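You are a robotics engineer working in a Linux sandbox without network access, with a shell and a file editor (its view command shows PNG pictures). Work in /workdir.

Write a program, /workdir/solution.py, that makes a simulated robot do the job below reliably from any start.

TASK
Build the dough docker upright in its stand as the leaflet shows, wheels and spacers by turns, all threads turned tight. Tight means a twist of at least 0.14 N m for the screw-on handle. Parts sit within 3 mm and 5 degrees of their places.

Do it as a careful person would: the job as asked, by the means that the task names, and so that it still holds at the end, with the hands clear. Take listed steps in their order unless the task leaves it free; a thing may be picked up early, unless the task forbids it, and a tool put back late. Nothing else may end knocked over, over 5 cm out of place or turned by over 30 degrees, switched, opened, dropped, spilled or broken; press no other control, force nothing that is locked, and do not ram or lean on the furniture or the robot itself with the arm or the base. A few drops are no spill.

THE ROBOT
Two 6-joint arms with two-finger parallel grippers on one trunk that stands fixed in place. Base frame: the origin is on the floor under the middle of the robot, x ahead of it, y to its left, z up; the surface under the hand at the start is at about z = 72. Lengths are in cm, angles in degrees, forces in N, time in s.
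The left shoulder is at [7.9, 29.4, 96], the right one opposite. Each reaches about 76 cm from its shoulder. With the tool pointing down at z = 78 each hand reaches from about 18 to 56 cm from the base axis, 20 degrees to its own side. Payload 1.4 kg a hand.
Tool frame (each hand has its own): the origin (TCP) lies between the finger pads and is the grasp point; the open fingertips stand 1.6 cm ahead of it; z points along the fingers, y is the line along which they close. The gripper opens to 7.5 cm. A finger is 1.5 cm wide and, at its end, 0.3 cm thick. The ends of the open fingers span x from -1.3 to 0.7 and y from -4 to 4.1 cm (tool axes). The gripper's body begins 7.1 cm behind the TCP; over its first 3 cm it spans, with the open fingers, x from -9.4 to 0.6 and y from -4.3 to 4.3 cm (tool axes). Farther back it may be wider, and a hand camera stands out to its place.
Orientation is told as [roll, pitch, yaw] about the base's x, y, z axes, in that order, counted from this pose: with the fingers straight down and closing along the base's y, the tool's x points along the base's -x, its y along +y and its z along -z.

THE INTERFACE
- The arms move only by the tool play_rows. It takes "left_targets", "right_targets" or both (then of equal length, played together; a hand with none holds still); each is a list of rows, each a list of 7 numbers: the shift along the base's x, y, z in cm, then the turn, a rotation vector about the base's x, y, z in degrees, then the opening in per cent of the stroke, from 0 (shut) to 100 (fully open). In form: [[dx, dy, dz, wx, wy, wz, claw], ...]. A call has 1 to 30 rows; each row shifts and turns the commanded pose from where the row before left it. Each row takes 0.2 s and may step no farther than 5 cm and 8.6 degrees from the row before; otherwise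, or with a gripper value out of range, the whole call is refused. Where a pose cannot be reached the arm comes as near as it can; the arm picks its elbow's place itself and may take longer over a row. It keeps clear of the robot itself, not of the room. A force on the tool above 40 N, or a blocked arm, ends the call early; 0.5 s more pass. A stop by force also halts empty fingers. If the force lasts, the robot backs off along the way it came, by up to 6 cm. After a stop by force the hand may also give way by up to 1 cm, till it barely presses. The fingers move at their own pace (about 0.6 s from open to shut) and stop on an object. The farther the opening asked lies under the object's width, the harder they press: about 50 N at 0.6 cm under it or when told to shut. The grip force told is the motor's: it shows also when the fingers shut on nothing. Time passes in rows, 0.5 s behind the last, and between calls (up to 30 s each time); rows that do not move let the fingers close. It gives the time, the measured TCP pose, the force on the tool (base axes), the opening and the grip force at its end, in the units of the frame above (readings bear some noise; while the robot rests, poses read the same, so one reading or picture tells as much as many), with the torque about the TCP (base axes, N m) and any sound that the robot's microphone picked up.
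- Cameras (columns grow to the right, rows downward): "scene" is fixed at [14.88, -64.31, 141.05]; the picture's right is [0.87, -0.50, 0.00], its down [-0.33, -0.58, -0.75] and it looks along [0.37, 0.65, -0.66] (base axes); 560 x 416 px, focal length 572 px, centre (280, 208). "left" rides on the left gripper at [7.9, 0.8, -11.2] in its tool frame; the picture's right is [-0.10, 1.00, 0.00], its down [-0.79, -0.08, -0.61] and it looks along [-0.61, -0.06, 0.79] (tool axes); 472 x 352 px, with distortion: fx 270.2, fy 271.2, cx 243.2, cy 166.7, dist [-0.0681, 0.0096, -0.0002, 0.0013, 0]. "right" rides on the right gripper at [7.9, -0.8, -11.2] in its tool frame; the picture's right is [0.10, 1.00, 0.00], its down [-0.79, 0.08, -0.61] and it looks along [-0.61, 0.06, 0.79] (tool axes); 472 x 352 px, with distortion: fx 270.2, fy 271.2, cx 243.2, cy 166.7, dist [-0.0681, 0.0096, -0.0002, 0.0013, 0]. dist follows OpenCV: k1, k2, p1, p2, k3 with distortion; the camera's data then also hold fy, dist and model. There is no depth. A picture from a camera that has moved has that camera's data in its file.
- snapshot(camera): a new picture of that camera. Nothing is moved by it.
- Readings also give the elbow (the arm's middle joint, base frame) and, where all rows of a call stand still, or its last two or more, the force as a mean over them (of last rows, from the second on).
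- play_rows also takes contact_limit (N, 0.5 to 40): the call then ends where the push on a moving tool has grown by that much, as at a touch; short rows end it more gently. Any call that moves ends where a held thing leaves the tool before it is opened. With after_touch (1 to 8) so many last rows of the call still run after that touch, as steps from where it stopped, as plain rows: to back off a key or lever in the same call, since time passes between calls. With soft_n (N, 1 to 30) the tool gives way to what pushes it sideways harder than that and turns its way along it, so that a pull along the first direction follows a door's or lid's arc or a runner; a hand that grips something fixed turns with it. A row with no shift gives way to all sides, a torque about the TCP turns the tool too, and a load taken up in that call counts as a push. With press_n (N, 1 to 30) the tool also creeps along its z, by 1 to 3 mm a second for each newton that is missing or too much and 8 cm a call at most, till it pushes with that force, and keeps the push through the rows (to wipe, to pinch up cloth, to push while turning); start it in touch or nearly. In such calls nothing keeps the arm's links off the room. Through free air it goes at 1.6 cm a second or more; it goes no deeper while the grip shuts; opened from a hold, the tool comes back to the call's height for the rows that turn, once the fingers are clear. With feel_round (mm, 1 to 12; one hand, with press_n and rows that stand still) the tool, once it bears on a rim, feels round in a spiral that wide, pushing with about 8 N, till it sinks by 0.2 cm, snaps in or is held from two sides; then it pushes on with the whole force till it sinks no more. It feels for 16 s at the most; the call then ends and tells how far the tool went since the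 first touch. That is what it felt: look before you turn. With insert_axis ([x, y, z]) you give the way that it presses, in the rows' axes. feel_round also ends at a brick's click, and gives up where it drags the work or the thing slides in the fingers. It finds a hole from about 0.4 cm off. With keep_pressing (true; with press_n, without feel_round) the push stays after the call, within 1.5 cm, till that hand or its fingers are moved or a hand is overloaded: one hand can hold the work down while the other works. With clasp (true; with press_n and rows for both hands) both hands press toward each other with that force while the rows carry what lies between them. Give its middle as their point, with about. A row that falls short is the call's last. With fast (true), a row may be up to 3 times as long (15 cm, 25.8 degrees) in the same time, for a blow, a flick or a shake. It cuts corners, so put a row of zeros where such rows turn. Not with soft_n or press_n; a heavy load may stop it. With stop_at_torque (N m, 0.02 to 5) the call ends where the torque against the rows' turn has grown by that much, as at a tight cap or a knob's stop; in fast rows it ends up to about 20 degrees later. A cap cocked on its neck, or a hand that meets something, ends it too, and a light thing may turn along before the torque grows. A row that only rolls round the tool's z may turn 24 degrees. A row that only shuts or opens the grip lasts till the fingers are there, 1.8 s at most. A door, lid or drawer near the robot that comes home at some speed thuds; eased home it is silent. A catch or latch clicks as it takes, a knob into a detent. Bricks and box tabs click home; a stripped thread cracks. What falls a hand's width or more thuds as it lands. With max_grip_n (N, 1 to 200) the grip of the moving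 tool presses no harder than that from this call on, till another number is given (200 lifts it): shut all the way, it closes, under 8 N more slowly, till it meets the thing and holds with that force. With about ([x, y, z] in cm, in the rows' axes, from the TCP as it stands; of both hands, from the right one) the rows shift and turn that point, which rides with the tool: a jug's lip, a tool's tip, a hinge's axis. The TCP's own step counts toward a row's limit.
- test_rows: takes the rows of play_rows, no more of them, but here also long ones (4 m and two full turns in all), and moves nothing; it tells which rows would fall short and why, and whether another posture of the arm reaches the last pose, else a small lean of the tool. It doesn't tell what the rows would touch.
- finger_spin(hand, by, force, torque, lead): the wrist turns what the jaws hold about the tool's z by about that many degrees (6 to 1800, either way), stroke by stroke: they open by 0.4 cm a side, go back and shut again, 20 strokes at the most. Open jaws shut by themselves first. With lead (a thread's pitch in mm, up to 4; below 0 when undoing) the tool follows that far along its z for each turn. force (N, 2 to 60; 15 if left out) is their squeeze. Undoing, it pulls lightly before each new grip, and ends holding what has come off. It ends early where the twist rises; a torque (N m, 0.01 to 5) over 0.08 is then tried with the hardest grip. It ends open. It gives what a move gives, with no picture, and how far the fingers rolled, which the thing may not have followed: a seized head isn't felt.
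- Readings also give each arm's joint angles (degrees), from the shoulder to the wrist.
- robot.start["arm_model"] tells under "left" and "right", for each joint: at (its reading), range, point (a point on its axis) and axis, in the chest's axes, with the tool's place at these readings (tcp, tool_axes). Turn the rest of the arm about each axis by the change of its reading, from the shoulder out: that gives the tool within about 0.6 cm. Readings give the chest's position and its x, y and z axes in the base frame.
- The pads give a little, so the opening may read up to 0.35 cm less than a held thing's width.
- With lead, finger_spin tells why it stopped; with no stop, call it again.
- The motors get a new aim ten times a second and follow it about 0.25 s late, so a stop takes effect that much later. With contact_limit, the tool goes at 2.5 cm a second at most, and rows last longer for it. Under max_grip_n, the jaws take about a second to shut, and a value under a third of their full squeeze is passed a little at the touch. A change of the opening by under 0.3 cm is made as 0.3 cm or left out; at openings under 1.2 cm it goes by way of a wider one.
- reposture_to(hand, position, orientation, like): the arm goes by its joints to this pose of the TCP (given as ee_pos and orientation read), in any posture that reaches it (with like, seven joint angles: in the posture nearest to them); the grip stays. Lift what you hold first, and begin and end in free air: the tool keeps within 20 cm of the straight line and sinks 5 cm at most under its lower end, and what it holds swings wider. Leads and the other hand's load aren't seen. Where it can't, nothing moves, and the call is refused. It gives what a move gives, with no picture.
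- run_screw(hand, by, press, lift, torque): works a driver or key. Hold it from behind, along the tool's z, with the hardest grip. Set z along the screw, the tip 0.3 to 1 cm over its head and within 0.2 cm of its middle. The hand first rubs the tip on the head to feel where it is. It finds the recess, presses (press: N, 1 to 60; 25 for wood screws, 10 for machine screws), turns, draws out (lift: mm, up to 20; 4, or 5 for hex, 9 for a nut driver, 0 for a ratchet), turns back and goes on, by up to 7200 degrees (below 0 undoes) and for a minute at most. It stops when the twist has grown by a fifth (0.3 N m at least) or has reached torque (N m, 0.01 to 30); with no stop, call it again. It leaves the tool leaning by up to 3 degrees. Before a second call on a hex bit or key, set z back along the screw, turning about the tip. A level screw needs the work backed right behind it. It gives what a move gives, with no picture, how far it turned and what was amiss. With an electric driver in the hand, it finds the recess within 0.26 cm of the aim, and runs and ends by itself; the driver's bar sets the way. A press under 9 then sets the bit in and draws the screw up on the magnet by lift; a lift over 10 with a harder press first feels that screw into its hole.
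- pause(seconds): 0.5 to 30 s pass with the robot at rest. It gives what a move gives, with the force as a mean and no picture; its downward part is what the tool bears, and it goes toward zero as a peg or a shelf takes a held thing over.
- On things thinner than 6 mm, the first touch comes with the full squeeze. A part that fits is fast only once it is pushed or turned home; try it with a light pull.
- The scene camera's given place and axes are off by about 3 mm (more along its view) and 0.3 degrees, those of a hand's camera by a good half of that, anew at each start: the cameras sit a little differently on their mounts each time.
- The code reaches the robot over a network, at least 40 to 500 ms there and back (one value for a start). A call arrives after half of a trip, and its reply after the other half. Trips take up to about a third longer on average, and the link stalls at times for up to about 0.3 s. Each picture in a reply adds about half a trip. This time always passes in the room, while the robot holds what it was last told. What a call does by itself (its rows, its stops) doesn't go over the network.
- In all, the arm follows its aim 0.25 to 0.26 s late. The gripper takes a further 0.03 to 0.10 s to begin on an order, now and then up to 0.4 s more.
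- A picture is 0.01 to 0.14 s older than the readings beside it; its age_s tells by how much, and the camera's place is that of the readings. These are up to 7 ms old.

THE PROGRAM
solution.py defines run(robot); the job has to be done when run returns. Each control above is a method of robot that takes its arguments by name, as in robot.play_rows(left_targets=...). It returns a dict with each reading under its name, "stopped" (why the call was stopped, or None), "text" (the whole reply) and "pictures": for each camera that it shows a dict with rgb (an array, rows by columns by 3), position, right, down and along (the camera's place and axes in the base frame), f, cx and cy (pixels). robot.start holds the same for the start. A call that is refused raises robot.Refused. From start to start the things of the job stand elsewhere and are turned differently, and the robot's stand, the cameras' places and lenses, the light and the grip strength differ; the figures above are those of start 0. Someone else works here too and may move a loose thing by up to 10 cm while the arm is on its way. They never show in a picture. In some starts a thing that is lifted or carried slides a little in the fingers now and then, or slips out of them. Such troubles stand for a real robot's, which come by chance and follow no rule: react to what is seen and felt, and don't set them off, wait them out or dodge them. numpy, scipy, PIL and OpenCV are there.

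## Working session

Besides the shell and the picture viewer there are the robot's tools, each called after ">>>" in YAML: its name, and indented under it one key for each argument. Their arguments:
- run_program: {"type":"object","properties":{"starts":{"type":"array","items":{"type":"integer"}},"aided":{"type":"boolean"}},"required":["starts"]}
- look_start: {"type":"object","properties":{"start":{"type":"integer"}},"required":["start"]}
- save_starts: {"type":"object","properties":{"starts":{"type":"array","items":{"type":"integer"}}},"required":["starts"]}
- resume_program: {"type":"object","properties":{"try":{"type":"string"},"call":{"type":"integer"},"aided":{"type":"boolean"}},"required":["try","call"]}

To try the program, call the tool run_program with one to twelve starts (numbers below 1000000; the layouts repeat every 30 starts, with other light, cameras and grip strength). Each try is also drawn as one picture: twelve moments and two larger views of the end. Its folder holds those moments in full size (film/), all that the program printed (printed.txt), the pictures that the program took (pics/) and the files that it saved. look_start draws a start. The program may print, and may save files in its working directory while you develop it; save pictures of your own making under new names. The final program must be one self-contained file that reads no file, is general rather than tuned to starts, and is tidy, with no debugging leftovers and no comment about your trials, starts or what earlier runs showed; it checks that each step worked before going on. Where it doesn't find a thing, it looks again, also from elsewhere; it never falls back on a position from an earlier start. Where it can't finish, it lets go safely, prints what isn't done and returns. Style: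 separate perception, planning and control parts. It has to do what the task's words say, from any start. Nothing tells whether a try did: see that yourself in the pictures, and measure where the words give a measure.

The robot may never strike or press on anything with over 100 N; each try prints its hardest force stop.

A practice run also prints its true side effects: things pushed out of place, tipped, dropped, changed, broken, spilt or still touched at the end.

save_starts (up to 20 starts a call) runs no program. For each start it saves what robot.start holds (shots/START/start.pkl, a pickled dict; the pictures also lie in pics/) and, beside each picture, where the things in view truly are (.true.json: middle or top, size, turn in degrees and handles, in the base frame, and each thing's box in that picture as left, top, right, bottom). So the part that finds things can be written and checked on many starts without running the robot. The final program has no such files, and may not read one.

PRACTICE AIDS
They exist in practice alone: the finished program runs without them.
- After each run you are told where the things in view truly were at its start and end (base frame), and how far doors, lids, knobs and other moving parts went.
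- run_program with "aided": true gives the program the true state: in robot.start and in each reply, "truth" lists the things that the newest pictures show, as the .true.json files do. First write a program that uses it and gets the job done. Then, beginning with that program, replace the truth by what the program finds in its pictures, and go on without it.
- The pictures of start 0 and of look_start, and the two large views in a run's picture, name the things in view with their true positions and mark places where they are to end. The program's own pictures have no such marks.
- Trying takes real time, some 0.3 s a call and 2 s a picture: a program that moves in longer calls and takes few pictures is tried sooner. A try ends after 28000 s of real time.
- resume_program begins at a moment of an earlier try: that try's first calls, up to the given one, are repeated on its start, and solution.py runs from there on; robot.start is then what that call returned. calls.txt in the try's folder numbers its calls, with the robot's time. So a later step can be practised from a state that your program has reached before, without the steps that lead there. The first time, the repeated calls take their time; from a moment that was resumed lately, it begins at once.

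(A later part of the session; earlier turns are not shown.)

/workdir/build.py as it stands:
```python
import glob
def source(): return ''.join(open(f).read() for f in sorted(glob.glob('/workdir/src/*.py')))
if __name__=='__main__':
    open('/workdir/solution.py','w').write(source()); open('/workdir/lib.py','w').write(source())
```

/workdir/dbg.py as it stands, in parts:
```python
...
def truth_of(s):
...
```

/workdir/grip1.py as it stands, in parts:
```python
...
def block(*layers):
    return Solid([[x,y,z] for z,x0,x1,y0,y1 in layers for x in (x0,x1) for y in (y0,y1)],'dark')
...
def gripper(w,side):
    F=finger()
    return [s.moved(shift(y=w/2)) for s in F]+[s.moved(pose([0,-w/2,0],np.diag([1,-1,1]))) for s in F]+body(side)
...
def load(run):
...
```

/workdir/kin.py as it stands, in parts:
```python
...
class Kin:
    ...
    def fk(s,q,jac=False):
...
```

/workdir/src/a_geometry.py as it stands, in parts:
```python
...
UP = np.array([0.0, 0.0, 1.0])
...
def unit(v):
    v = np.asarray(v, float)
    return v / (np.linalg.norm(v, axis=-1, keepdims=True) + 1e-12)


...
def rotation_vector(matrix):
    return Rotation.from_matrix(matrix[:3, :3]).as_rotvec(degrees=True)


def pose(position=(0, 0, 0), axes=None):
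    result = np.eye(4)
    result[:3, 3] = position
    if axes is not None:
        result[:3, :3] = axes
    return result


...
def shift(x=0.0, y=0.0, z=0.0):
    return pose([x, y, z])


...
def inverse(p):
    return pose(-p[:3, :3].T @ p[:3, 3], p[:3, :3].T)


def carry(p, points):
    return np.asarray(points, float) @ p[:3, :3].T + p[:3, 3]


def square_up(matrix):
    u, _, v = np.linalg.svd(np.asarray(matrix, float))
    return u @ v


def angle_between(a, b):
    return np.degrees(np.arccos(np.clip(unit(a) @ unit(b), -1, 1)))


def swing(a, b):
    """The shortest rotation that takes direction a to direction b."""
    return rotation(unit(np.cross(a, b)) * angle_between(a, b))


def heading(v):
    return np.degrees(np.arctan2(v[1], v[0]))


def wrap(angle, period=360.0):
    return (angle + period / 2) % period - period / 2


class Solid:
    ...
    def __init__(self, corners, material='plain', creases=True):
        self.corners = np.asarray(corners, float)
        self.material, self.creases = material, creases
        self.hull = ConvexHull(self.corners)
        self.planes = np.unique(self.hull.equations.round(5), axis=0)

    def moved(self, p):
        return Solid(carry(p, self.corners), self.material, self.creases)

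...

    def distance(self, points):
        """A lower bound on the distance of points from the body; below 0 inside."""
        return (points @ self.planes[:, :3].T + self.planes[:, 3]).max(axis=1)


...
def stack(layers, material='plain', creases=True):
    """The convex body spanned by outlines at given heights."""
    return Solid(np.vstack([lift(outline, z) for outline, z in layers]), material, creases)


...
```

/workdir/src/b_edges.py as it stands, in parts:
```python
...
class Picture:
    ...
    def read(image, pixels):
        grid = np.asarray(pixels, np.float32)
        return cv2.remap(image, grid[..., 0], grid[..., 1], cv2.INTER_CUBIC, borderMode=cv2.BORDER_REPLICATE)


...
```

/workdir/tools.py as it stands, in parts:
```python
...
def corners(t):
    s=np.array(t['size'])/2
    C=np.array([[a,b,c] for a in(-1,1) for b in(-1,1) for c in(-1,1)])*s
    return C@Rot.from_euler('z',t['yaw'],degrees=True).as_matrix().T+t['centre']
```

```bash
cd /workdir && cat src/b_edges.py src/c_shapes.py
```

```text
# ======================================================================================
# Perception, part 1: fitting known shapes to the edges in pictures.
# ======================================================================================

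# The direction in RGB in which each material differs from what usually lies behind it.
TINTS = {'plain': (0, 0, 0), 'red': (1, -0.5, -0.5), 'blue': (-0.7, -0.1, 0.8),
         'wood': (0.8, 0.1, -0.7), 'white': (1, 1, 1), 'dark': (-1, -1, -1)}


class Shape:
    """Convex solids, and the rims of holes in their faces, as sampled edge points."""

    def __init__(self, solids, holes=(), spacing=0.15):
        self.solids = list(solids)
        lines = []
        for index, solid in enumerate(self.solids):
            for a, b, first, second in solid.edges():
                crease = solid.creases and first @ second < 0.6
                lines.append((a, b, first, second, crease, index, solid.material))
        for outline, z, facing in holes:
            rim = lift(outline, z)
            for a, b in zip(rim, np.roll(rim, -1, axis=0)):
                lines.append((a, b, facing * UP, facing * UP, True, -1, 'plain'))
        samples = []
        for a, b, first, second, crease, index, material in lines:
            length = np.linalg.norm(b - a)
            count = max(1, round(length / spacing))
            rest = [*unit(b - a), *first, *second, *unit(TINTS[material]), crease, index, length / count]
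            samples += [[*(a + (b - a) * (k + 0.5) / count), *rest] for k in range(count)]
        samples = np.array(samples)
        self.points, self.tangents, self.first, self.second, self.tints = np.split(samples[:, :15], 5, axis=1)
        self.crease, self.owner, self.length = samples[:, 15] > 0, samples[:, 16], samples[:, 17]

    def visible(self, eye):
        """The indices of the edge points seen from eye, and which of them are on the outline."""
        sight = eye - self.points
        a, b = (self.first * sight).sum(1), (self.second * sight).sum(1)
        outline = (a > 0) != (b > 0)
        steep = np.minimum(a, b) > 0.06 * np.linalg.norm(sight, axis=1)
        index = np.flatnonzero(outline | (steep & self.crease))
        starts = self.points[index] + 0.03 * unit(sight[index])
        seen = np.ones(len(index), bool)
        for k, solid in enumerate(self.solids):
            seen &= (self.owner[index] == k) | ~solid.hides(starts, eye, -0.005)
        return index[seen], outline[index[seen]]


class Picture:
    """One camera picture. Points are given in the camera's axes: right, down, along."""

    def __init__(self, data):
        self.rgb = np.asarray(data['rgb'], np.float32)
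        self.size = np.array(self.rgb.shape[1::-1])
        self.focal = np.array([data['f'], data.get('fy', data['f'])], float)
        self.centre = np.array([data['cx'], data['cy']], float) - 0.5
        self.distortion = np.array(data.get('dist', np.zeros(5)), float)
        self.pose = pose(data['position'], square_up(np.transpose([data['right'], data['down'], data['along']])))
        self.blockers = []
        smooth = cv2.GaussianBlur(self.rgb, (0, 0), 0.6)
        slopes = [cv2.Scharr(smooth, cv2.CV_32F, *d) / 32 for d in ((1, 0), (0, 1))]
        self.slopes = np.concatenate(slopes, axis=2)
        self.level = cv2.GaussianBlur(self.rgb.mean(2), (0, 0), 3) + 40

    def project(self, points):
        x, y = (points[..., :2] / np.maximum(points[..., 2:], 0.5)).T
        k1, k2, p1, p2, k3 = self.distortion
        r2 = np.minimum(x * x + y * y, 2.0)
        gain = 1 + r2 * (k1 + r2 * (k2 + r2 * k3))
        bent = [x * gain + 2 * p1 * x * y + p2 * (r2 + 2 * x * x), y * gain + p1 * (r2 + 2 * y * y) + 2 * p2 * x * y]
        return np.array(bent).T * self.focal + self.centre

    def ray(self, pixel):
        ray = np.append((pixel - self.centre) / self.focal, 1.0)
        for _ in range(6):
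            ray[:2] += (pixel - self.project(ray)) / self.focal
        return unit(ray)

    def shows(self, points, blockers=(), border=2.0):
        """Which points are in the picture and not behind a blocker (solids and their pose)."""
        pixels = self.project(points)
        seen = (points[:, 2] > 2) & np.all((pixels > border) & (pixels < self.size - 1 - border), axis=1)
        for solids, place, margin in [*self.blockers, *blockers]:
            back = inverse(place)
            local = carry(back, points)
            for solid in solids:
                seen[seen] = ~solid.hides(local[seen], back[:3, 3], margin)
        return seen

    @staticmethod
    def read(image, pixels):
        grid = np.asarray(pixels, np.float32)
        return cv2.remap(image, grid[..., 0], grid[..., 1], cv2.INTER_CUBIC, borderMode=cv2.BORDER_REPLICATE)


def edge_quality(slopes, level, normals, tints):
    """How much colour slopes look like an edge with this outward normal, and their size across it."""
    nx, ny = normals[..., :1], normals[..., 1:]
    across = slopes[..., :3] * nx + slopes[..., 3:] * ny
    power = (across ** 2).sum(-1)
    size = np.sqrt(power) + 1e-6
    aligned = power / ((slopes ** 2).sum(-1) + 1e-6)
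    contrast = power / (power + (0.04 * level) ** 2)
    polarity = 1 - 0.7 * np.clip(4 * (across * tints).sum(-1) / size, 0, 1)
    return contrast * aligned ** 2 * polarity, size


class Outline:
    """The edges of a shape as they appear in a picture from a given place (shape to camera)."""

    def __init__(self, picture, shape, place, blockers=(), most=400):
        index, outer = shape.visible(inverse(place)[:3, 3])
        step = max(1, int(np.ceil(len(index) / most)))
        index, outer = index[::step], outer[::step]
        self.whole = len(index)
        seen = picture.shows(carry(place, shape.points[index]), blockers)
        index, outer = index[seen], outer[seen]
        self.points, self.owner = shape.points[index], shape.owner[index]
        self.pixels = picture.project(carry(place, self.points))
        along = picture.project(carry(place, self.points + 0.01 * shape.tangents[index])) - self.pixels
        outward = shape.first[index] + shape.second[index]
        outward = picture.project(carry(place, self.points + 0.01 * outward)) - self.pixels
        normals = unit(along[:, ::-1] * [1, -1])
        self.normals = normals * np.where((normals * outward).sum(1, keepdims=True) < 0, -1, 1)
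        self.tints = shape.tints[index] * outer[:, None]
        self.weights = np.minimum(np.linalg.norm(along, axis=1) * 100 * shape.length[index] * step, 3.0)
        self.picture = picture

    def find_edges(self, reach):
        """Along each normal: the offsets of the edges in the picture, and their quality."""
        offsets = np.arange(-np.ceil(reach) - 0.5, np.ceil(reach) + 0.75, 0.5)
        if not len(self.pixels):
            return np.zeros((0, 1)), np.zeros((0, 1))
        pixels = self.pixels[:, None] + offsets[:, None] * self.normals[:, None]
        slopes = np.concatenate([Picture.read(self.picture.slopes[..., k:k + 3], pixels) for k in (0, 3)], axis=2)
        level = Picture.read(self.picture.level, pixels)
        quality, size = edge_quality(slopes, level, self.normals[:, None], self.tints[:, None])
        before, here, after = size[:, :-2], size[:, 1:-1], size[:, 2:]
        peak = (here >= before) & (here > after)
        fine = 0.25 * (after - before) / np.maximum(2 * here - before - after, 1e-6)
        strongest = ndimage.maximum_filter1d(here, 13, axis=1)
        return offsets[1:-1] + np.clip(fine, -0.25, 0.25), quality[:, 1:-1] * peak * np.sqrt(here / strongest)

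    def support(self, owners=None):
        """The share of the outline that lies on edges of the picture, and its length in pixels."""
        offsets, quality = self.find_edges(3)
        met = (np.minimum(1.6 * quality, 1) * np.exp(-0.5 * (offsets / 0.9) ** 2)).max(axis=1)
        weights = self.weights if owners is None else self.weights * np.isin(self.owner, owners)
        return float(met @ weights / (weights.sum() + 1e-9)), float(weights.sum())

    def slide(self, reach):
        """The mean edge quality under the outline for each shift of up to reach pixels."""
        picture, span = self.picture, 2 * reach + 1
        total = np.zeros((span, span), np.float32)
        if not len(self.pixels):
            return total
        at = np.round(self.pixels).astype(int)
        sector = np.round(np.arctan2(self.normals[:, 1], self.normals[:, 0]) * 8 / np.pi).astype(int) % 16
        for (x, y), k, tint, weight in zip(at, sector, self.tints, self.weights):
            field = edge_field(picture, k, tuple(tint))
            total += weight * field[y + PAD - reach:y + PAD + reach + 1, x + PAD - reach:x + PAD + reach + 1]
        return total / self.weights.sum()


PAD = 80


def edge_field(picture, sector, tint):
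    """A picture's edge quality for one of 16 normals, a little widened, less its local mean."""
    fields = picture.__dict__.setdefault('fields', {})
    key = (sector if any(tint) else sector % 8, tint)
    if key not in fields:
        normal = np.float32([np.cos(sector * np.pi / 8), np.sin(sector * np.pi / 8)])
        quality = edge_quality(picture.slopes, picture.level, normal, np.float32(tint))[0]
        quality = cv2.GaussianBlur(quality, (0, 0), 0.8)
        fields[key] = np.pad(quality - 0.5 * cv2.blur(quality, (15, 15)), PAD)
    return fields[key]


def fit(sights, place, spread, start=None, widths=(3.0, 2.0, 1.3, 0.9, 0.6, 0.6)):
    """Find the unknowns x that lay shapes on their edges in pictures.

    sights: (picture, shape) pairs. place(x): for each, the pose from shape to camera.
    spread: how far each unknown may be expected to lie from 0. Shapes in one picture hide
    each other. Returns x, its covariance and the outlines.
    """
    spread = np.asarray(spread, float)
    x = np.zeros(len(spread)) if start is None else np.array(start, float)

    def outlines_at(values):
        places = place(values)
        return [Outline(picture, shape, places[i],
                        [(other.solids, places[k], 0.05) for k, (p, other) in enumerate(sights) if p is picture and k != i])
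                for i, (picture, shape) in enumerate(sights)]

    def offsets_at(values, outlines):
        return np.concatenate([((o.picture.project(carry(p, o.points)) - o.pixels) * o.normals).sum(1)
                               for o, p in zip(outlines, place(values))])

    for width in widths:
        outlines = outlines_at(x)
        found = [o.find_edges(2.5 * width + 1) for o in outlines]
        columns = max(f[0].shape[1] for f in found)
        targets, quality = (np.vstack([np.pad(f[k], ((0, 0), (0, columns - f[k].shape[1]))) for f in found])
                            for k in (0, 1))
        weights = np.concatenate([o.weights for o in outlines]) / 4
        slope = np.column_stack([offsets_at(x + 1e-3 * e, outlines) / 1e-3 for e in np.eye(len(x))])
        step = np.zeros(len(x))
        for _ in range(6):
            share = quality * np.exp(-0.5 * ((targets - (slope @ step)[:, None]) / width) ** 2)
            share /= share.sum(1, keepdims=True) + 0.15
            trust = weights * share.sum(1) / width ** 2
            normal = (slope.T * trust) @ slope + np.diag(spread ** -2)
            pull = slope.T @ (weights * (share * targets).sum(1)) / width ** 2
            step = np.linalg.solve(normal, pull - x / spread ** 2)
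        x = x + step
    return x, np.linalg.inv(normal), outlines_at(x)


def make_stand(inner=2.5, outer=4.3, base=1.1):
    return Shape([prism(rectangle(16, 12), 0, base, 'blue'), prism(rectangle(outer, outer), base, 5.2)],
                 [(rectangle(inner, inner), 5.2, 1)], spacing=0.25)


def make_wheel(hub=1.5, bore=0.58, row=0.55, root=0.3, tip=0.15, reach=2.73):
    solids = [prism(circle(hub), -0.9, 0.9, 'white')]
    spike = stack([(circle(root, 8), hub - 0.05), (circle(tip, 8), reach)], 'white', creases=False)
    for k in range(20):
        solids.append(spike.moved(turn(z=18 * k) @ shift(z=row * (-1) ** k) @ turn(y=90)))
    return Shape(solids, [(circle(bore), 0.9, 1), (circle(bore), -0.9, -1)], spacing=0.2)


def make_spacer(radius=1.2, bore=0.58):
    return Shape([prism(circle(radius), -0.5, 0.5, 'red')], [(circle(bore), 0.5, 1), (circle(bore), -0.5, -1)])


def make_spindle(side=2.4, wood=6.0, collar=1.2, seat=6.4, shaft=0.5, shoulder=20.6, thread=0.4, top=21.75, corner=0.3):
    return Shape([prism(rectangle(side, side, corner), 0, wood, 'wood', creases=False),
                  prism(circle(collar), wood, seat),
                  prism(circle(shaft), seat, shoulder),
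                  prism(circle(thread), shoulder, top, 'white')], spacing=0.2)


def make_handle(side=2.4, ferrule=1.0, neck=1.4, corner=0.3, bore=0.4):
    return Shape([prism(rectangle(side, side, corner), neck, 7.4, 'wood', creases=False),
                  prism(circle(ferrule), 0, neck)], [(circle(bore), 0, -1)])


def make_board():
    return Shape([prism(rectangle(27, 32), 0, 1, 'dark', creases=False)], spacing=0.5)
```

```bash
cd /workdir && cat kin.py dev.py dbg.py grip1.py cal2.py mont.py
```

```text
import numpy as np
from scipy.spatial.transform import Rotation as Rot
class Kin:
    def __init__(s,m,chest=(0,0,96.0)):
        k=[0,1,3,4,5,6]; s.k=k
        s.at=np.radians(np.array(m['at'])[k]); s.rng=np.radians(np.array(m['range'])[k])
        s.pt=np.array(m['point'])[k]+chest; a=np.array(m['axis'])[k]; s.ax=a/np.linalg.norm(a,axis=1)[:,None]
        s.p=np.array(m['tcp'])+chest; u,_,v=np.linalg.svd(np.array(m['tool_axes']).T); s.R=u@v
    def fk(s,q,jac=False):
        R=np.eye(3);t=np.zeros(3);A=[];P=[]
        for i in range(6):
            A.append(R@s.ax[i]);P.append(R@s.pt[i]+t)
            r=Rot.from_rotvec(s.ax[i]*(q[i]-s.at[i])).as_matrix()
            t=t+R@(s.pt[i]-r@s.pt[i]);R=R@r
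        p=R@s.p+t
        if jac: 
            A=np.array(A);P=np.array(P)
            return p,R@s.R,np.vstack([np.cross(A,p-P).T,A.T]),P
        return p,R@s.R
    def ik(s,p,R,q=None):
        q=s.at.copy() if q is None else q.copy()
        for it in range(80):
            pp,RR,J,_=s.fk(q,True)
            e=np.r_[p-pp,20*Rot.from_matrix(R@RR.T).as_rotvec()]
            if np.abs(e).max()<1e-3: break
            J[3:]*=20
            d=np.linalg.solve(J.T@J+0.5*np.eye(6),J.T@e); d*=min(1,0.3/np.abs(d).max())
            q=np.clip(q+d,s.rng[:,0],s.rng[:,1])
        return q,np.linalg.norm(e)
R0=np.diag([-1.,1,-1])
def rpy(o): return Rot.from_euler('xyz',o,degrees=True).as_matrix()@R0
import numpy as np, pickle, time
from scipy.spatial.transform import Rotation as Rot
R0=np.diag([-1.,1,-1])
def rpy(o): return Rot.from_euler('xyz',o,degrees=True).as_matrix()@R0
def ori(yaw,tilt,side=0):
    return (Rot.from_euler('z',yaw,degrees=True)*Rot.from_euler('y',-tilt,degrees=True)*Rot.from_euler('x',side,degrees=True)).as_matrix()@R0
class Dev:
    def __init__(s,robot):
        s.r=robot; s.last=robot.start; s.log=[('start',robot.start)]
        s.cmd={h:[np.array(s.last[h+'_ee_pos']),rpy(s.last[h+'_orientation'])] for h in('left','right')}
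        s.claw={'left':100,'right':100}
    def pose(s,h): return np.array(s.last[h+'_ee_pos']),rpy(s.last[h+'_orientation'])
    def rec(s,tag,r):
        s.last={**s.last,**r}; s.log.append((tag,r)); return r
    def show(s,h,tag=''):
        p,R=s.pose(h); L=s.last
        print(tag,h,'t',L['time_s'],'p',p.round(2),'ep',(p-s.cmd[h][0]).round(2),'eR',Rot.from_matrix(R@s.cmd[h][1].T).as_rotvec(degrees=True).round(1),'F',L[h+'_contact_force'],'T',L[h+'_wrist_torque'],'w',L[h+'_width'],L[h+'_grasp_force'],'q',L[h+'_joint angles'],L['stopped'] or '')
    def go(s,h,p=None,R=None,claw=None,step=3.0,rot=7.0,tag='',**kw):
        p0,Ra=s.cmd[h]; p=p0 if p is None else np.array(p,float); R=Ra if R is None else R
        if claw is not None: s.claw[h]=claw
        d=p-p0; w=Rot.from_matrix(R@Ra.T).as_rotvec(degrees=True)
        n=int(max(1,np.ceil(np.linalg.norm(d)/step),np.ceil(np.linalg.norm(w)/rot)))
        rows=[[*(d/n),*(w/n),s.claw[h]]]*n
        for i in range(0,n,30):
            r=s.rec(tag,s.r.play_rows(**{h+'_targets':[[float(x) for x in q] for q in rows[i:i+30]]},**kw))
        s.cmd[h]=[p,R]; s.show(h,tag); return r
    def snap(s,c,tag=''):
        return s.rec(tag,s.r.snapshot(camera=c))
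    def save(s): pickle.dump(s.log,open('log.pkl','wb'))
def things(robot):
    T={}
    for t in robot.start['truth'] if isinstance(robot.start['truth'],list) else robot.start['truth']['things']:
        T.setdefault(t['name'],[]).append(t)
    return T
import build; exec(compile(build.source(),'lib','exec'))
import pickle, json, time
from mont import mont
np.set_printoptions(precision=2,suppress=True,linewidth=200)
def overlay(pic,outs,scale=3,crop=True,size=None,pad=12):
    im=cv2.resize(pic.rgb[:,:,::-1].astype(np.uint8),None,fx=scale,fy=scale,interpolation=cv2.INTER_CUBIC)
    P=[o.pixels for o in outs if o.picture is pic and len(o.pixels)]
    for px in P:
        for u in px: cv2.circle(im,tuple(np.round(((u+.5)*scale-.5)*16).astype(int)),12,(0,255,0),-1,cv2.LINE_AA,4)
    if crop and P:
        a=np.vstack(P); c=(a.min(0)+a.max(0))/2; s=(a.max(0)-a.min(0)).max()/2+pad
        im=cv2.getRectSubPix(im,(int(2*s*scale),)*2,tuple(float(v) for v in c*scale))
    if size: im=cv2.resize(im,(size,int(size*im.shape[0]/im.shape[1])),interpolation=cv2.INTER_AREA)
    return im
def truth_of(s):
    T={}
    for c in ['scene','left','right']:
        for t in json.load(open(f'/workdir/shots/{s%30}/pics/000_{c}.true.json'))['things']:
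            T[(t['name'],tuple(t['centre']))]=t
    o={}
    for (n,c),t in T.items(): o.setdefault(n,[]).append(t)
    return o
from dbg import *
def block(*layers):
    return Solid([[x,y,z] for z,x0,x1,y0,y1 in layers for x in (x0,x1) for y in (y0,y1)],'dark')
def finger():
    return [block((1.6,-0.55,0.6,0,0.3),(-1.0,-2.2,0.65,0,1.0),(-3.2,-4.3,0.65,0,1.9),(-5.4,-4.3,0.65,0,3.2)),
            block((-3.2,-4.3,-4,0,1.9),(-5.2,-9.4,-4,0,2.4),(-7.2,-9.4,0.65,0,3.2),(-5.4,-4,0.65,0,3.2))]
def body(side):
    return [block((-6.2,-7.5,-0.3,-3.8,3.8),(-7.1,-9.4,0.6,-4.6,4.6),(-10.1,-9.4,0.6,-4.6,4.6)),
            Solid(np.vstack([lift(circle(3.0,12)+[-4.4,0],z) for z in(-10,-19)])),
            block((-11.3,-2,8,side*.8-.7,side*.8+.7),(-14,-2,8,side*.8-.7,side*.8+.7)),
            block((-10.6,7,10.6,side*.8-1.3,side*.8+1.3),(-14.2,7,10.6,side*.8-1.3,side*.8+1.3))]
def gripper(w,side):
    F=finger()
    return [s.moved(shift(y=w/2)) for s in F]+[s.moved(pose([0,-w/2,0],np.diag([1,-1,1]))) for s in F]+body(side)
def draw(pic,solids,place,box=None,scale=3):
    im=(255*(pic.rgb[:,:,::-1]/255)**.6).astype(np.uint8); im=cv2.resize(im,None,fx=scale,fy=scale,interpolation=cv2.INTER_CUBIC)
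    for s in solids:
        o=Outline(pic,Shape([s]),place,most=2000)
        for u in o.pixels: cv2.circle(im,tuple(np.round((u+.5)*scale).astype(int)),1,(0,200,0),-1)
    return im if box is None else im[box[1]*scale:box[3]*scale,box[0]*scale:box[2]*scale]
def load(run):
    P={}
    for tag,r in pickle.load(open(f'runs/{run}/log.pkl','rb')):
        if 'time_s' in r: last=r
        for c,p in r['pictures'].items():
            if c=='scene': continue
            pic=Picture(p); pic.tool={h:pose(last[h+'_ee_pos'],Rotation.from_euler('xyz',last[h+'_orientation'],degrees=True).as_matrix()@FINGERS_DOWN) for h in('left','right')}
            pic.mount=inverse(pic.tool[c])@pic.pose; pic.w={h:last[h+'_width'] for h in('left','right')}; P[tag,c]=pic
    return P
ST=make_stand(); W=pose([37.9,-.2,72],rotation([0,0,177]))
def cal(pic,E):
    cam=pic.pose@inverse(pic.mount)@nudge(E)@pic.mount
    o=Outline(pic,ST,inverse(cam)@W); t=o.slide(30); k=np.unravel_index(t.argmax(),t.shape); cam=cam@turn(x=np.degrees((k[0]-30)/300),y=-np.degrees((k[1]-30)/300))
    x,C,o=fit([(pic,ST)],lambda x:[inverse(cam@nudge(x))@W],[.5,.5,.5,2,2,2],widths=(4,3,2,1.3,.9,.6)); print(o[0].support())
    return cam@nudge(x)
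if __name__=='__main__':
    A=load('006_start3');B=load('007_start3')
    ER=np.array([0,-.7,.1,2.9,2,4.2]);EL=np.array([.4,0,0,4.4,0,.5])
    tr=cal(B['g1','right'],ER)@inverse(B['g1','right'].mount)
    ims=[draw(B[k,'left'],gripper(7.5,-1),inverse(cal(B[k,'left'],EL))@tr,(150,50,390,260),4) for k in('g1','g2')]
    ims+=[draw(A[k,c],gripper(A[k,c].w[c],1)[:5],inverse(A[k,c].mount),None,2) for k,c in(('g1','left'),('g4','right'))]
    mont(ims,'v/a.png',2,.9)
from grip1 import *
import sys
out={}
for s in (3,25):
    P=load(f'009_start{s}'); T=truth_of(s); t=T['docker stand'][0]; W=pose([*t['centre'][:2],72],rotation([0,0,t['yaw']]))
    L=pickle.load(open(f'runs/009_start{s}/log.pkl','rb')); Q={}
    for tag,r in L:
        if 'time_s' in r: last=r
        for c in r['pictures']:
            if c!='scene': Q[tag,c]=(np.array(last[c+'_joint angles'])[[0,1,3,4,5,6]],last[c+'_contact_force'],last[c+'_wrist_torque'])
    for (tag,c),pic in P.items():
        if tag=='start': continue
        pic.blockers=[(gripper(7.5,1)[:5],inverse(pic.mount),.1)]
        cam=pic.pose; best=(-1,)
        for roll in (-6,-3,0,3,6):
            c2=cam@turn(z=roll); tt=Outline(pic,ST,inverse(c2)@W).slide(40); k=np.unravel_index(tt.argmax(),tt.shape)
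            if tt.max()>best[0]: best=(tt.max(),c2@turn(x=np.degrees((k[0]-40)/300),y=-np.degrees((k[1]-40)/300)))
        cam=best[1]
        x,C,o=fit([(pic,ST)],lambda x:[inverse(cam@nudge(x))@W],[1,1,1,4,4,4],widths=(5,4,3,2,1.3,.9,.6,.6))
        cam=cam@nudge(x); out[s,c,tag]=(pic.tool[c],cam@inverse(pic.mount),*Q[tag,c],o[0].support()[0],np.sqrt(np.diag(C)))
pickle.dump(out,open('cal2.pkl','wb'))
for k,(r,t,q,F,Tq,sup,sd) in out.items():
    if k[0]==3 and k[1]=='left': print(k[2].ljust(3),q,'dP',t[:3,3]-r[:3,3],'dRt',rotation_vector(inverse(r)@t),'%.2f'%sup)
import sys, cv2, numpy as np
def mont(files, out, cols=3, scale=1.0, labels=None):
    ims=[cv2.imread(f) if isinstance(f,str) else f for f in files]
    ims=[cv2.resize(i,None,fx=scale,fy=scale,interpolation=cv2.INTER_CUBIC) for i in ims]
    h=max(i.shape[0] for i in ims); w=max(i.shape[1] for i in ims)
    rows=(len(ims)+cols-1)//cols
    M=np.zeros((rows*h,cols*w,3),np.uint8)
    for k,i in enumerate(ims):
        r,c=divmod(k,cols); M[r*h:r*h+i.shape[0],c*w:c*w+i.shape[1]]=i
        if labels: cv2.putText(M,str(labels[k]),(c*w+4,r*h+16),cv2.FONT_HERSHEY_SIMPLEX,0.5,(0,255,255),1)
    cv2.imwrite(out,M)
if __name__=='__main__':
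    mont(sys.argv[4:],sys.argv[1],int(sys.argv[2]),float(sys.argv[3]),[f.split('/')[-1] for f in sys.argv[4:]])
```

View /workdir/start0/pics/000_scene.png

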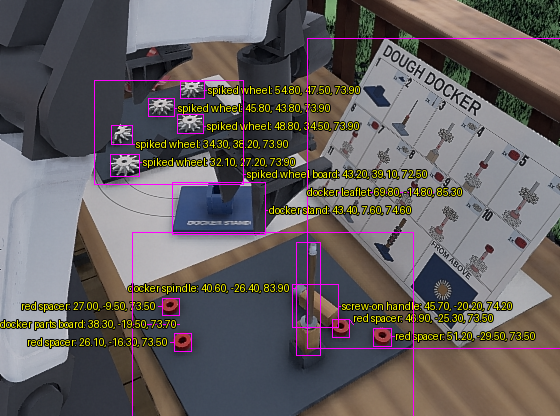

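```bash
cd /workdir && cat solution.py && python3 -c "
import pickle,numpy as np
s=pickle.load(open('shots/3/start.pkl','rb'))
print(s.keys())
import pprint
pprint.pprint(s['arm_model']['left'],width=200,compact=True)
" && cat shots/3/pics/000_scene.true.json | head -c 2500
```

```text
import sys; sys.path.insert(0,'/workdir')
from dev import *
from kin import Kin
import io,contextlib
def run(robot):
    D=Dev(robot); T=things(robot); st=np.array(T['docker stand'][0]['centre']); rng=np.random.default_rng(1)
    for h,o,sg in(('left','right',1),('right','left',-1)):
      with contextlib.redirect_stdout(io.StringIO()):
        K=Kin(robot.start['arm_model'][h])
        D.go(o,[30,-sg*(19 if o=='right' else 35),100],ori(0,20)) if o=='right' else D.go(o,[30,35,95],ori(0,10))
        if o=='right': D.go(o,[20,-22,100],ori(0,20))
        hd=np.degrees(np.arctan2(st[1]-sg*30,st[0]-6)); n=0
        while n<26:
            yaw=hd+rng.uniform(-60,60); tilt=rng.uniform(-10,45); R=ori(yaw,tilt,rng.uniform(-12,12))
            ray=R@np.array([-.61+.79*.28,0,.79+.61*.28]); ray/=np.linalg.norm(ray)
            cam=st-ray*rng.uniform(24,34); p=cam-R@[7.9,0,-11.2]
            q,e=K.ik(p,R,np.radians([-sg*hd,30,90,40,90,0]))
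            if e>.05 or p[2]<81 or p[0]<27 or abs(q[3])>1.4 or q[2]<.7 or abs(q[5])>1.8 or sg*(p[1]-st[1])<-5: continue
            D.go(h,p,R); D.snap(h,f'{n}'); n+=1
            if n%5==0:
                D.go(h,p+[.5,.5,.5],R); D.go(h,p,R); D.snap(h,f'{n}a'); D.go(h,p-[1,1,1],R); D.go(h,p,R); D.snap(h,f'{n}b')
    D.save()
dict_keys(['stopped', 'text', 'time_s', 'left_ee_pos', 'left_orientation', 'left_contact_force', 'left_wrist_torque', 'left_width', 'left_grasp_force', 'left_joint angles', 'left_elbow', 'right_ee_pos', 'right_orientation', 'right_contact_force', 'right_wrist_torque', 'right_width', 'right_grasp_force', 'right_joint angles', 'right_elbow', 'chest position', 'chest axes', 'pictures', 'arm_model'])
{'at': [35.96, 24.62, 0.0, 82.64, 72.19, 90.48, 35.87],
 'axis': [[0.0, 0.0, -1.0], [0.5872, 0.8095, 0.0], [0.0, 0.0, 0.0], [0.5872, 0.8095, 0.0], [0.5872, 0.8095, 0.0], [0.8094, -0.5872, 0.0095], [-0.0126, -0.0012, 0.9999]],
 'point': [[6.0, 30.0, -4.09], [7.62, 28.82, 0.0], [7.62, 28.82, 0.0], [16.52, 22.36, 24.0], [36.9, 7.58, 22.46], [40.16, 5.22, 15.09], [37.0, 7.55, 11.53]],
 'range': [[-148.0, 173.0], [-88.0, 118.0], [0.0, 0.0], [2.0, 175.0], [-88.0, 88.0], [2.0, 178.0], [-118.0, 118.0]],
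 'slides': [False, False, False, False, False, False, False],
 'tcp': [32.77, 7.57, -1.63],
 'tool_axes': [[-0.9999, 0.0015, -0.0126], [0.0015, 1.0, 0.0012], [0.0126, 0.0012, -0.9999]]}
{"time_s": 0.0, "things": [{"name": "docker stand", "centre": [37.9, -0.2, 74.6], "size": [16.0, 12.0, 5.2], "yaw": 177.0, "tilt": 0, "foot_top_z": [72.0, 77.2], "box": [229, 196, 279, 256]}, {"name": "docker spindle", "centre": [34.7, -33.6, 83.9], "size": [2.4, 2.4, 21.8], "yaw": -89.0, "tilt": 0, "foot_top_z": [73.0, 94.7], "box": [374, 231, 396, 303]}, {"name": "spiked wheel", "centre": [28.9, 14.2, 73.5], "size": [5.5, 5.5, 1.8], "yaw": 105.0, "tilt": 20, "foot_top_z": [71.5, 75.5], "box": [190, 204, 212, 225]}, {"name": "red spacer", "centre": [40.7, -36.7, 73.5], "size": [2.4, 2.4, 1.0], "yaw": 33.0, "tilt": 0, "foot_top_z": [73.0, 74.0], "box": [401, 286, 413, 298]}, {"name": "spiked wheel", "centre": [27.3, 29.8, 73.9], "size": [5.5, 5.5, 1.8], "yaw": -152.0, "tilt": 0, "foot_top_z": [73.0, 74.8], "box": [143, 181, 165, 199]}, {"name": "red spacer", "centre": [28.7, -20.8, 73.5], "size": [2.4, 2.4, 1.0], "yaw": -165.0, "tilt": 0, "foot_top_z": [73.0, 74.0], "box": [311, 282, 320, 294]}, {"name": "spiked wheel", "centre": [48.4, 33.4, 73.9], "size": [5.5, 5.5, 1.8], "yaw": -92.0, "tilt": 0, "foot_top_z": [73.0, 74.8], "box": [193, 138, 210, 153]}, {"name": "spiked wheel", "centre": [40.5, 31.3, 73.9], "size": [5.5, 5.5, 1.8], "yaw": -147.0, "tilt": 0, "foot_top_z": [73.0, 74.8], "box": [178, 155, 198, 171]}, {"name": "red spacer", "centre": [43.7, -29.1, 73.5], "size": [2.4, 2.4, 1.0], "yaw": 74.0, "tilt": 0, "foot_top_z": [73.0, 74.0], "box": [379, 261, 390, 271]}, {"name": "spiked wheel", "centre": [37.7, 18.4, 73.9], "size": [5.5, 5.5, 1.8], "yaw": 37.0, "tilt": 0, "foot_top_z":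 [73.0, 74.8], "box": [204, 180, 225, 197]}, {"name": "screw-on handle", "centre": [45.0, -16.7, 74.2], "size": [2.4, 2.4, 7.4], "yaw": -65.0, "tilt": 90, "foot_top_z": [73.0, 75.4], "box": [327, 226, 360, 244]}, {"name": "docker parts board", "centre": [32.6, -26.7, 73.7], "size": [27.0, 32.0, 3.5], "yaw": -89.0, "tilt": 0, "foot_top_z": [72.0, 75.5], "box": [309, 224, 438, 358]}, {"name": "spiked wheel board", "centre": [35.5, 29.0, 72.5], "size": [27.0, 32.0, 1.0], "yaw": -90.0, "tilt": 0, "foot_top_z": [72.0, 73.0], "box": [114, 131, 259, 226]}, {"name": "docker leaflet", "centre": [64.6, -20.7, 85.3], "size": [42.0, 19.3, 26.5], "yaw": -92.0, "tilt": 0, "foot_top_z": [72.0, 98.5], "box": [324, 86, 519, 269]}]}
```

```bash
cd /workdir && cat > cal3.py <<'E'
from dbg import *
from kin import Kin
from scipy.optimize import least_squares
D=pickle.load(open('cal2.pkl','rb'))
def torques(K,q):
    # rough gravity torques
    p,R,J,P=K.fk(q,True); A=J[3:].T
    ms=[(1.3,(P[1]+P[2])/2,1),(1.2,(P[2]+P[3])/2,2),(.4,P[4],3),(.4,P[5],4),(0.7,p+R@[-2,0,-11],5)]
    t=np.zeros(6)
    for m,c,l in ms:
        for i in range(l+1): t[i]+=np.cross((c-P[i])/100,[0,0,-9.8*m])@A[i]
    return t
for s in (3,25):
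  S=pickle.load(open(f'shots/{s}/start.pkl','rb'))
  for h in('left','right'):
    K=Kin(S['arm_model'][h]); rows=[(k[2],v) for k,v in D.items() if k[:2]==(s,h) and v[5]>.6]
    Js=[];E=[];T=[];Rs=[]
    for tag,(r,t,q,F,Tq,sup,sd) in rows:
        p,R,J,P=K.fk(np.radians(q),True)
        J=J.copy(); J[:3]*=np.pi/180
        Js.append(J); E.append(np.r_[t[:3,3]-r[:3,3],rotation_vector(t[:3,:3]@r[:3,:3].T)]); T.append(torques(K,np.radians(q))); Rs.append((R,p))
    E=np.array(E);T=np.array(T); W=np.array([1/.1]*3+[1/.25]*3)
    print(s,h,len(rows),'sd',np.median([v[6] for _,v in rows],0))
    def design(kind):
        A=[]
        for J,t,(R,p),(tag,v) in zip(Js,T,Rs,rows):
            q=v[2]; cols=[J]
            if 't' in kind: cols.append(np.block([[R,np.zeros((3,3))],[np.zeros((3,3)),R]]))
            if 'g' in kind: cols.append(J[:,1:5]*t[1:5])
            if 's' in kind: cols.append(J*(q-np.mean([v[2] for _,v in rows],0))/100)
            if 'w' in kind: cols.append(np.r_[np.eye(3),np.zeros((3,3))]*.1)
            A.append(np.hstack(cols))
        return np.array(A)
    for kind in ['','t','tg','ts','tgs']:
        A=design(kind); M=(A*W[None,:,None]).reshape(-1,A.shape[2]); y=(E*W).ravel()
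        pr=np.ones(A.shape[2])/5
        x=np.linalg.solve(M.T@M+np.diag(pr**2),M.T@y); res=E-A@x
        print('  ',kind.ljust(4),'rms',res.std(0),'x',x[:6],x[6:12],x[12:])
E
python3 cal3.py
```

```text
3 left 36 sd [0.08 0.07 0.03 0.15 0.16 0.12]
        rms [0.26 0.29 0.22 0.35 0.33 0.24] x [-1.27 -2.21  2.87 -1.83 -4.44 -1.56] [] []
   t    rms [0.12 0.14 0.2  0.23 0.21 0.25] x [-1.47 -1.12  2.22 -2.19 -4.88 -0.89] [ 0.36  0.03 -0.54 -0.57 -0.12  0.88] []
   tg   rms [0.11 0.13 0.12 0.3  0.19 0.28] x [-1.5  -2.97  0.33 -2.   -4.92 -0.9 ] [ 0.44 -0.   -0.31 -0.54 -0.12  0.9 ] [0.18 0.31 0.96 2.02]
   ts   rms [0.12 0.11 0.13 0.27 0.22 0.3 ] x [-1.48 -1.43  2.39 -2.02 -4.86 -0.89] [ 0.3   0.01 -0.42 -0.55 -0.18  0.89] [ 1.03  0.84 -0.93 -1.14 -0.47  0.24]
   tgs  rms [0.1  0.11 0.12 0.28 0.17 0.28] x [-1.49 -0.2   3.59 -3.67 -4.89 -0.89] [ 0.38 -0.01 -0.43 -0.52  0.04  0.89] [-0.14 -0.22  4.28  2.13  0.93  2.85 -1.47  3.64  1.    0.12]
3 right 36 sd [0.09 0.09 0.03 0.16 0.16 0.11]
        rms [0.11 0.25 0.36 0.38 0.56 0.2 ] x [-1.03  1.11 -0.76  2.48  2.16  2.6 ] [] []
   t    rms [0.09 0.21 0.37 0.38 0.49 0.19] x [-0.82  1.   -0.19  2.14  2.36  1.41] [-0.25 -0.01 -0.13 -0.22 -0.07  1.41] []
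   tg   rms [0.08 0.17 0.32 0.51 0.39 0.19] x [-0.86  2.6  -0.45  2.08  2.27  1.39] [-0.29  0.   -0.26 -0.19 -0.23  1.39] [-0.15  0.03 -0.06 -1.88]
   ts   rms [0.09 0.15 0.33 0.46 0.42 0.19] x [-0.87  1.65 -0.62  1.99  2.29  1.38] [-0.16 -0.01 -0.36 -0.16 -0.16  1.39] [-1.96 -1.59  0.44  0.42  0.33 -0.54]
   tgs  rms [0.09 0.15 0.32 0.46 0.39 0.16] x [-0.89  2.3  -3.55  3.46  2.23  1.39] [-0.29  0.01 -0.44 -0.22 -0.64  1.39] [-0.05  0.54 -3.07 -3.46 -2.51 -1.24  0.52 -3.3  -2.66 -0.4 ]
25 left 36 sd [0.08 0.08 0.03 0.16 0.15 0.11]
        rms [0.2  0.27 0.27 0.28 0.33 0.15] x [-1.41  2.39 -2.86  4.18 -0.32  0.83] [] []
   t    rms [0.14 0.25 0.28 0.27 0.21 0.15] x [-1.4   1.99 -2.54  4.34 -0.04  0.42] [-0.2  -0.12  0.18  0.43 -0.05 -0.41] []
   tg   rms [0.12 0.21 0.14 0.47 0.16 0.16] x [-1.36  4.07 -0.84  4.17  0.01  0.44] [-0.25 -0.1   0.03  0.43 -0.02 -0.44] [-0.21 -0.31 -0.46 -2.08]
   ts   rms [0.11 0.15 0.14 0.32 0.17 0.17] x [-1.4   2.35 -3.24  4.61 -0.02  0.42] [-0.04 -0.11  0.23  0.43  0.04 -0.41] [-1.41  1.19  3.49  2.69  0.49 -0.36]
   tgs  rms [0.1  0.15 0.14 0.3  0.19 0.16] x [-1.4  -1.09 -3.29  5.38 -0.04  0.42] [ 0.04 -0.11  0.38  0.42  0.15 -0.41] [ 0.4  -0.03 -1.08  1.21 -1.11 -3.5   4.1   1.36  1.31 -0.34]
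25 right 36 sd [0.08 0.07 0.03 0.15 0.15 0.12]
        rms [0.18 0.23 0.13 0.22 0.2  0.22] x [ 0.31  0.26 -0.51  1.84  2.18 -2.75] [] []
   t    rms [0.13 0.16 0.14 0.18 0.2  0.22] x [ 0.16  0.93 -0.24  1.07  2.14 -1.44] [-0.17 -0.02 -0.6  -0.02 -0.09 -1.43] []
   tg   rms [0.12 0.12 0.11 0.22 0.1  0.23] x [ 0.17  1.44  0.71  0.99  2.15 -1.43] [-0.12 -0.02 -0.57 -0.08 -0.1  -1.42] [-0.04 -0.23  0.56 -1.14]
   ts   rms [0.11 0.1  0.11 0.16 0.1  0.22] x [ 0.16  1.27 -1.01  1.46  2.22 -1.43] [ 0.01 -0.02 -0.59 -0.1  -0.03 -1.43] [-1.    1.05  1.52  0.4   0.35 -0.53]
   tgs  rms [0.11 0.1  0.11 0.16 0.1  0.22] x [ 0.16  0.07 -1.33  1.63  2.2  -1.43] [ 0.   -0.02 -0.56 -0.12 -0.09 -1.43] [ 0.12  0.05 -0.07 -0.47 -0.99 -0.3   1.67  0.29 -0.03 -0.49]
```

```bash
cd /workdir && python3 - <<'E'
from dbg import *
for s in range(30):
    T=truth_of(s); o=[]
    for n in('spiked wheel','red spacer','screw-on handle'):
        for t in T.get(n,[]):
            z=t['centre'][2]
            if (n[1]=='p' and abs(z-73.9)>.05) or (n[0]=='r' and (t['tilt'] or z!=73.5)) or (n[1]=='c' and (t['tilt']!=90 or z!=74.2)): o.append((n.split()[-1],t['centre'],t['tilt']))
    print(s,len(T.get('spiked wheel',[])),len(T.get('red spacer',[])),len(T.get('screw-on handle',[])),o)
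E
python3 - <<'E'
import pickle
L=pickle.load(open('/workdir/runs/009_start3/log.pkl','rb'))
print(L[5][1]['text'][:1500]); print(L[0][1]['pictures']['left'].keys())
E
```

```text
0 5 4 1 []
1 5 4 1 []
2 5 4 1 []
3 5 3 1 [('wheel', [28.9, 14.2, 73.5], 20)]
4 5 4 1 []
5 5 4 1 []
6 5 3 1 []
7 5 4 1 []
8 5 4 1 [('wheel', [29.0, 14.5, 73.6], 21)]
9 5 4 1 [('wheel', [40.5, 19.4, 73.6], 21)]
10 5 4 1 [('wheel', [51.7, 30.2, 73.5], 20)]
11 5 4 1 []
12 5 4 1 [('handle', [45.6, -13.3, 74.2], 103)]
13 5 4 1 []
14 5 4 1 [('wheel', [26.9, 14.4, 73.5], 21), ('wheel', [52.5, 39.5, 73.6], 22)]
15 5 3 1 [('wheel', [30.0, 9.1, 73.5], 19), ('wheel', [44.2, 9.7, 73.6], 21)]
16 5 4 1 [('wheel', [50.2, 31.8, 73.5], 19)]
17 5 4 1 [('wheel', [44.3, 18.6, 73.6], 21)]
18 5 3 1 [('wheel', [39.9, 9.3, 73.5], 20)]
19 5 4 1 []
20 5 4 1 [('wheel', [37.1, 9.1, 73.5], 19), ('wheel', [62.4, 29.9, 73.6], 22), ('wheel', [49.1, 10.0, 73.7], 26)]
21 5 4 1 [('wheel', [52.8, 40.7, 73.5], 19)]
22 5 4 1 []
23 5 4 1 []
24 5 4 1 [('wheel', [35.5, 9.2, 73.5], 20), ('wheel', [45.3, 9.2, 73.5], 20)]
25 5 4 1 [('wheel', [28.1, 19.7, 73.5], 19), ('wheel', [56.2, 37.8, 73.6], 21)]
26 5 4 1 [('wheel', [57.9, 33.8, 73.5], 19)]
27 5 4 1 [('spacer', [28.9, -22.5, 73.1], 45)]
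28 5 4 1 []
29 5 4 1 [('spacer', [42.7, -16.3, 73.1], 40)]
time_s: 7.4
left_ee_pos: [33.57, 4.52, 88.54]
left_orientation: [7.6, -14.0, -65.4]
left_contact_force: [-2.1, 2.5, -1.4]
left_wrist_torque: [-0.09, -0.01, 0.01]
left_width: 7.5
left_grasp_force: 0.1
left_joint angles: [46.0, 20.2, 0.0, 102.2, 42.0, 92.6, -18.8]
left_elbow: [13.69, 22.01, 120.81]
right_ee_pos: [20.24, -21.99, 100.16]
right_orientation: [0.3, -19.9, 0.1]
right_contact_force: [1.8, 0.6, 1.2]
right_wrist_torque: [0.01, 0.01, 0.02]
right_width: 7.5
right_grasp_force: 0.1
right_joint angles: [31.9, -31.4, 0.0, 121.8, 72.3, 100.0, 30.2]
right_elbow: [-4.0, -36.2, 118.5]
left joints allow a turn about the tool's z of: [100.0, -140.0]
chest position: [0.01, 0.0, 96.01]
chest axes: [[1.0, 0.0, 0.0], [0.0, 1.0, 0.0], [0.0, 0.0, 1.0]]
dict_keys(['position', 'right', 'down', 'along', 'f', 'cx', 'cy', 'fy', 'dist', 'model', 'age_s', 'rgb'])
```

```bash
cd /workdir && cp src/b_edges.py old_b_edges.py && cp src/c_shapes.py old_c_shapes.py && cp src/a_geometry.py old_a_geometry.py && python3 - <<'E'
s=open('src/a_geometry.py').read()
s=s.replace('''def square_up(matrix):''','''def skew(v):
    return np.array([[0, -v[2], v[1]], [v[2], 0, -v[0]], [-v[1], v[0], 0]])


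def adjoint(p):
    """The matrix that restates a small nudge in p's own axes in the axes that p is given in."""
    axes = p[:3, :3]
    return np.block([[axes, np.radians(skew(p[:3, 3]) @ axes)], [np.zeros((3, 3)), axes]])


def square_up(matrix):''')
s=s.replace('''def heading(v):''','''def spins(axis, angles):
    """Rotations about one axis by an array of angles."""
    k, a = skew(axis), np.radians(angles)[..., None, None]
    return np.eye(3) + np.sin(a) * k + (1 - np.cos(a)) * (k @ k)


def angle_about(axis, a, b):
    """The turn about axis that takes the directions a toward the directions b."""
    return np.degrees(np.arctan2(np.cross(a, b) @ axis, (a * b).sum(-1) - (a @ axis) * (b @ axis)))


def heading(v):''')
s=s.replace('''        self.planes = np.unique(self.hull.equations.round(5), axis=0)
''','''        self.planes = np.unique(self.hull.equations.round(5), axis=0)
        self.middle = self.corners.mean(0)
        self.radius = np.linalg.norm(self.corners - self.middle, axis=1).max()
''')
s=s.replace('''    def distance(self, points):
        """A lower bound on the distance of points from the body; below 0 inside."""
        return (points @ self.planes[:, :3].T + self.planes[:, 3]).max(axis=1)
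''','''    def skin(self, spacing):
        """Points spread over the surface, about spacing apart."""
        points = []
        for triangle in self.corners[self.hull.simplices]:
            n = int(np.ceil(2 * np.ptp(triangle, axis=0).max() / spacing))
            points += [np.array([i, j, n - i - j]) @ triangle / n for i in range(n + 1) for j in range(n + 1 - i)]
        points = np.vstack([self.corners, points])
        first = np.unique(np.round(points / spacing), axis=0, return_index=True)[1]
        return points[np.union1d(first, np.arange(len(self.corners)))]


class Block:
    """An obstacle: a box of given half sizes, grown by a radius round its z (a cylinder if they are 0)."""

    def __init__(self, place, half, radius=0.0):
        self.place, self.half, self.radius = place, np.asarray(half, float), radius

    def moved(self, p):
        return Block(p @ self.place, self.half, self.radius)

    def distance(self, points):
        """The distance of points from the block; below 0 inside."""
        x, y, z = np.moveaxis(np.abs((points - self.place[:3, 3]) @ self.place[:3, :3]) - self.half, -1, 0)
        side = np.hypot(np.maximum(x, 0), np.maximum(y, 0)) + np.minimum(np.maximum(x, y), 0) - self.radius
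        return np.hypot(np.maximum(side, 0), np.maximum(z, 0)) + np.minimum(np.maximum(side, z), 0)


def box(length, width, bottom, top):
    return Block(shift(z=(bottom + top) / 2), [length / 2, width / 2, (top - bottom) / 2])


def drum(radius, bottom, top):
    return Block(shift(z=(bottom + top) / 2), [0, 0, (top - bottom) / 2], radius)


def rod(a, b, radius):
    return Block(pose((a + b) / 2, swing(UP, b - a)), [0, 0, (np.linalg.norm(b - a) + radius) / 2], radius)
''')
open('src/a_geometry.py','w').write(s)
E
cat > src/b_kinematics.py <<'E'


# ======================================================================================
# The robot's build: joints and gripper.
# ======================================================================================

HANDS = ('left', 'right')
JOINTS = [0, 1, 3, 4, 5, 6]
STROKE = 7.5


def other(hand):
    return HANDS[hand == 'left']


class Kinematics:
    """One arm: a turn about the vertical, three parallel pitch joints, a wrist yaw and a roll."""

    def __init__(self, model, chest):
        self.at, self.range = (np.array(model[key], float)[JOINTS] for key in ('at', 'range'))
        self.points = np.array(model['point'], float)[JOINTS] + chest
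        self.axes = unit(np.array(model['axis'], float)[JOINTS])
        self.tool = pose(np.add(model['tcp'], chest), square_up(np.transpose(model['tool_axes'])))
        self.wrist = self.points[4] + self.axes[4] * (self.axes[4] @ (self.points[5] - self.points[4]))

    def links(self, joints):
        """How each of the six links is moved from the model's posture, for arrays of joint angles."""
        turns = np.asarray(joints, float) - self.at
        moves, total = [], np.eye(4)
        for k in range(6):
            step = np.zeros(turns.shape[:-1] + (4, 4))
            step[..., :3, :3] = spins(self.axes[k], turns[..., k])
            step[..., :3, 3] = self.points[k] - step[..., :3, :3] @ self.points[k]
            step[..., 3, 3] = 1
            total = total @ step
            moves.append(total)
        return moves

    def forward(self, joints):
        return self.links(joints)[5] @ self.tool

    def screws(self, joints):
        """The nudge of the tool, in base axes about the base's origin, for one degree of each joint."""
        links = self.links(joints)
        axes = np.array([link[:3, :3] @ axis for link, axis in zip(links, self.axes)])
        points = np.array([carry(link, point) for link, point in zip(links, self.points)])
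        return np.vstack([np.radians(np.cross(points, axes)).T, axes.T])

    def skeleton(self, joints):
        """The places of shoulder, elbow, wrist pitch joint, wrist centre and wrist yaw motor."""
        links = self.links(joints)
        marks = zip((1, 2, 3, 3, 3), (*self.points[1:4], self.wrist, self.points[4]))
        return np.stack([links[k][..., :3, :3] @ point + links[k][..., :3, 3] for k, point in marks], axis=-2)

    def solve(self, tools):
        """The joint angles for tool poses; NaN where the arm is too short or too long."""
        moves = np.asarray(tools) @ inverse(self.tool)
        upright, pitch, _, _, yaw, roll = self.axes
        base, shoulder, elbow, hinge = self.points[:4]

        def turned(rotations, vectors):
            return (rotations @ vectors[..., None])[..., 0]

        wrist = moves[..., :3, :3] @ self.wrist + moves[..., :3, 3] - base
        outward = np.cross(upright, pitch)
        first = wrap(angle_about(upright, outward, wrist) + self.at[0]) - self.at[0]
        undo = spins(upright, -first)
        rest = undo @ moves[..., :3, :3]
        pointing = rest @ roll
        sense = np.sign(np.cross(yaw, pitch) @ roll)
        fifth = sense * (np.degrees(np.arccos(np.clip(pointing @ pitch, -1, 1))) - angle_between(roll, pitch))
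        total = angle_about(pitch, spins(yaw, fifth) @ roll, pointing)
        rolled = np.swapaxes(spins(pitch, total) @ spins(yaw, fifth), -1, -2) @ rest
        sixth = angle_about(roll, yaw, rolled @ yaw)
        target = turned(undo, wrist) + base - spins(pitch, total) @ (self.wrist - hinge) - shoulder
        upper, fore = elbow - shoulder, hinge - elbow
        cosine = ((target ** 2).sum(-1) - upper @ upper - fore @ fore) / (2 * np.sqrt(upper @ upper * (fore @ fore)))
        bend = np.degrees(np.arccos(np.where(np.abs(cosine) <= 1, cosine, np.nan)))
        third = bend - angle_about(pitch, upper, fore)
        second = angle_about(pitch, upper + spins(pitch, third) @ fore, target)
        return wrap(self.at + np.stack([first, second, third, total - second - third, fifth, sixth], axis=-1))

    def slack(self, joints):
        """How many degrees lie between each posture and the nearest joint limit; -99 if there is none."""
        room = np.minimum(joints - self.range[:, 0], self.range[:, 1] - joints) - [0, 0, 12, 0, 8, 0]
        return np.nan_to_num(room.min(-1), nan=-99.0)
E
git mv 2>/dev/null; mv src/b_edges.py src/d_edges.py; python3 - <<'E'
from dbg import *
rng=np.random.default_rng(0)
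for s in(0,3,7,25):
  S=pickle.load(open(f'shots/{s}/start.pkl','rb')) if 0 else None
E

```

```text
(no output)
```

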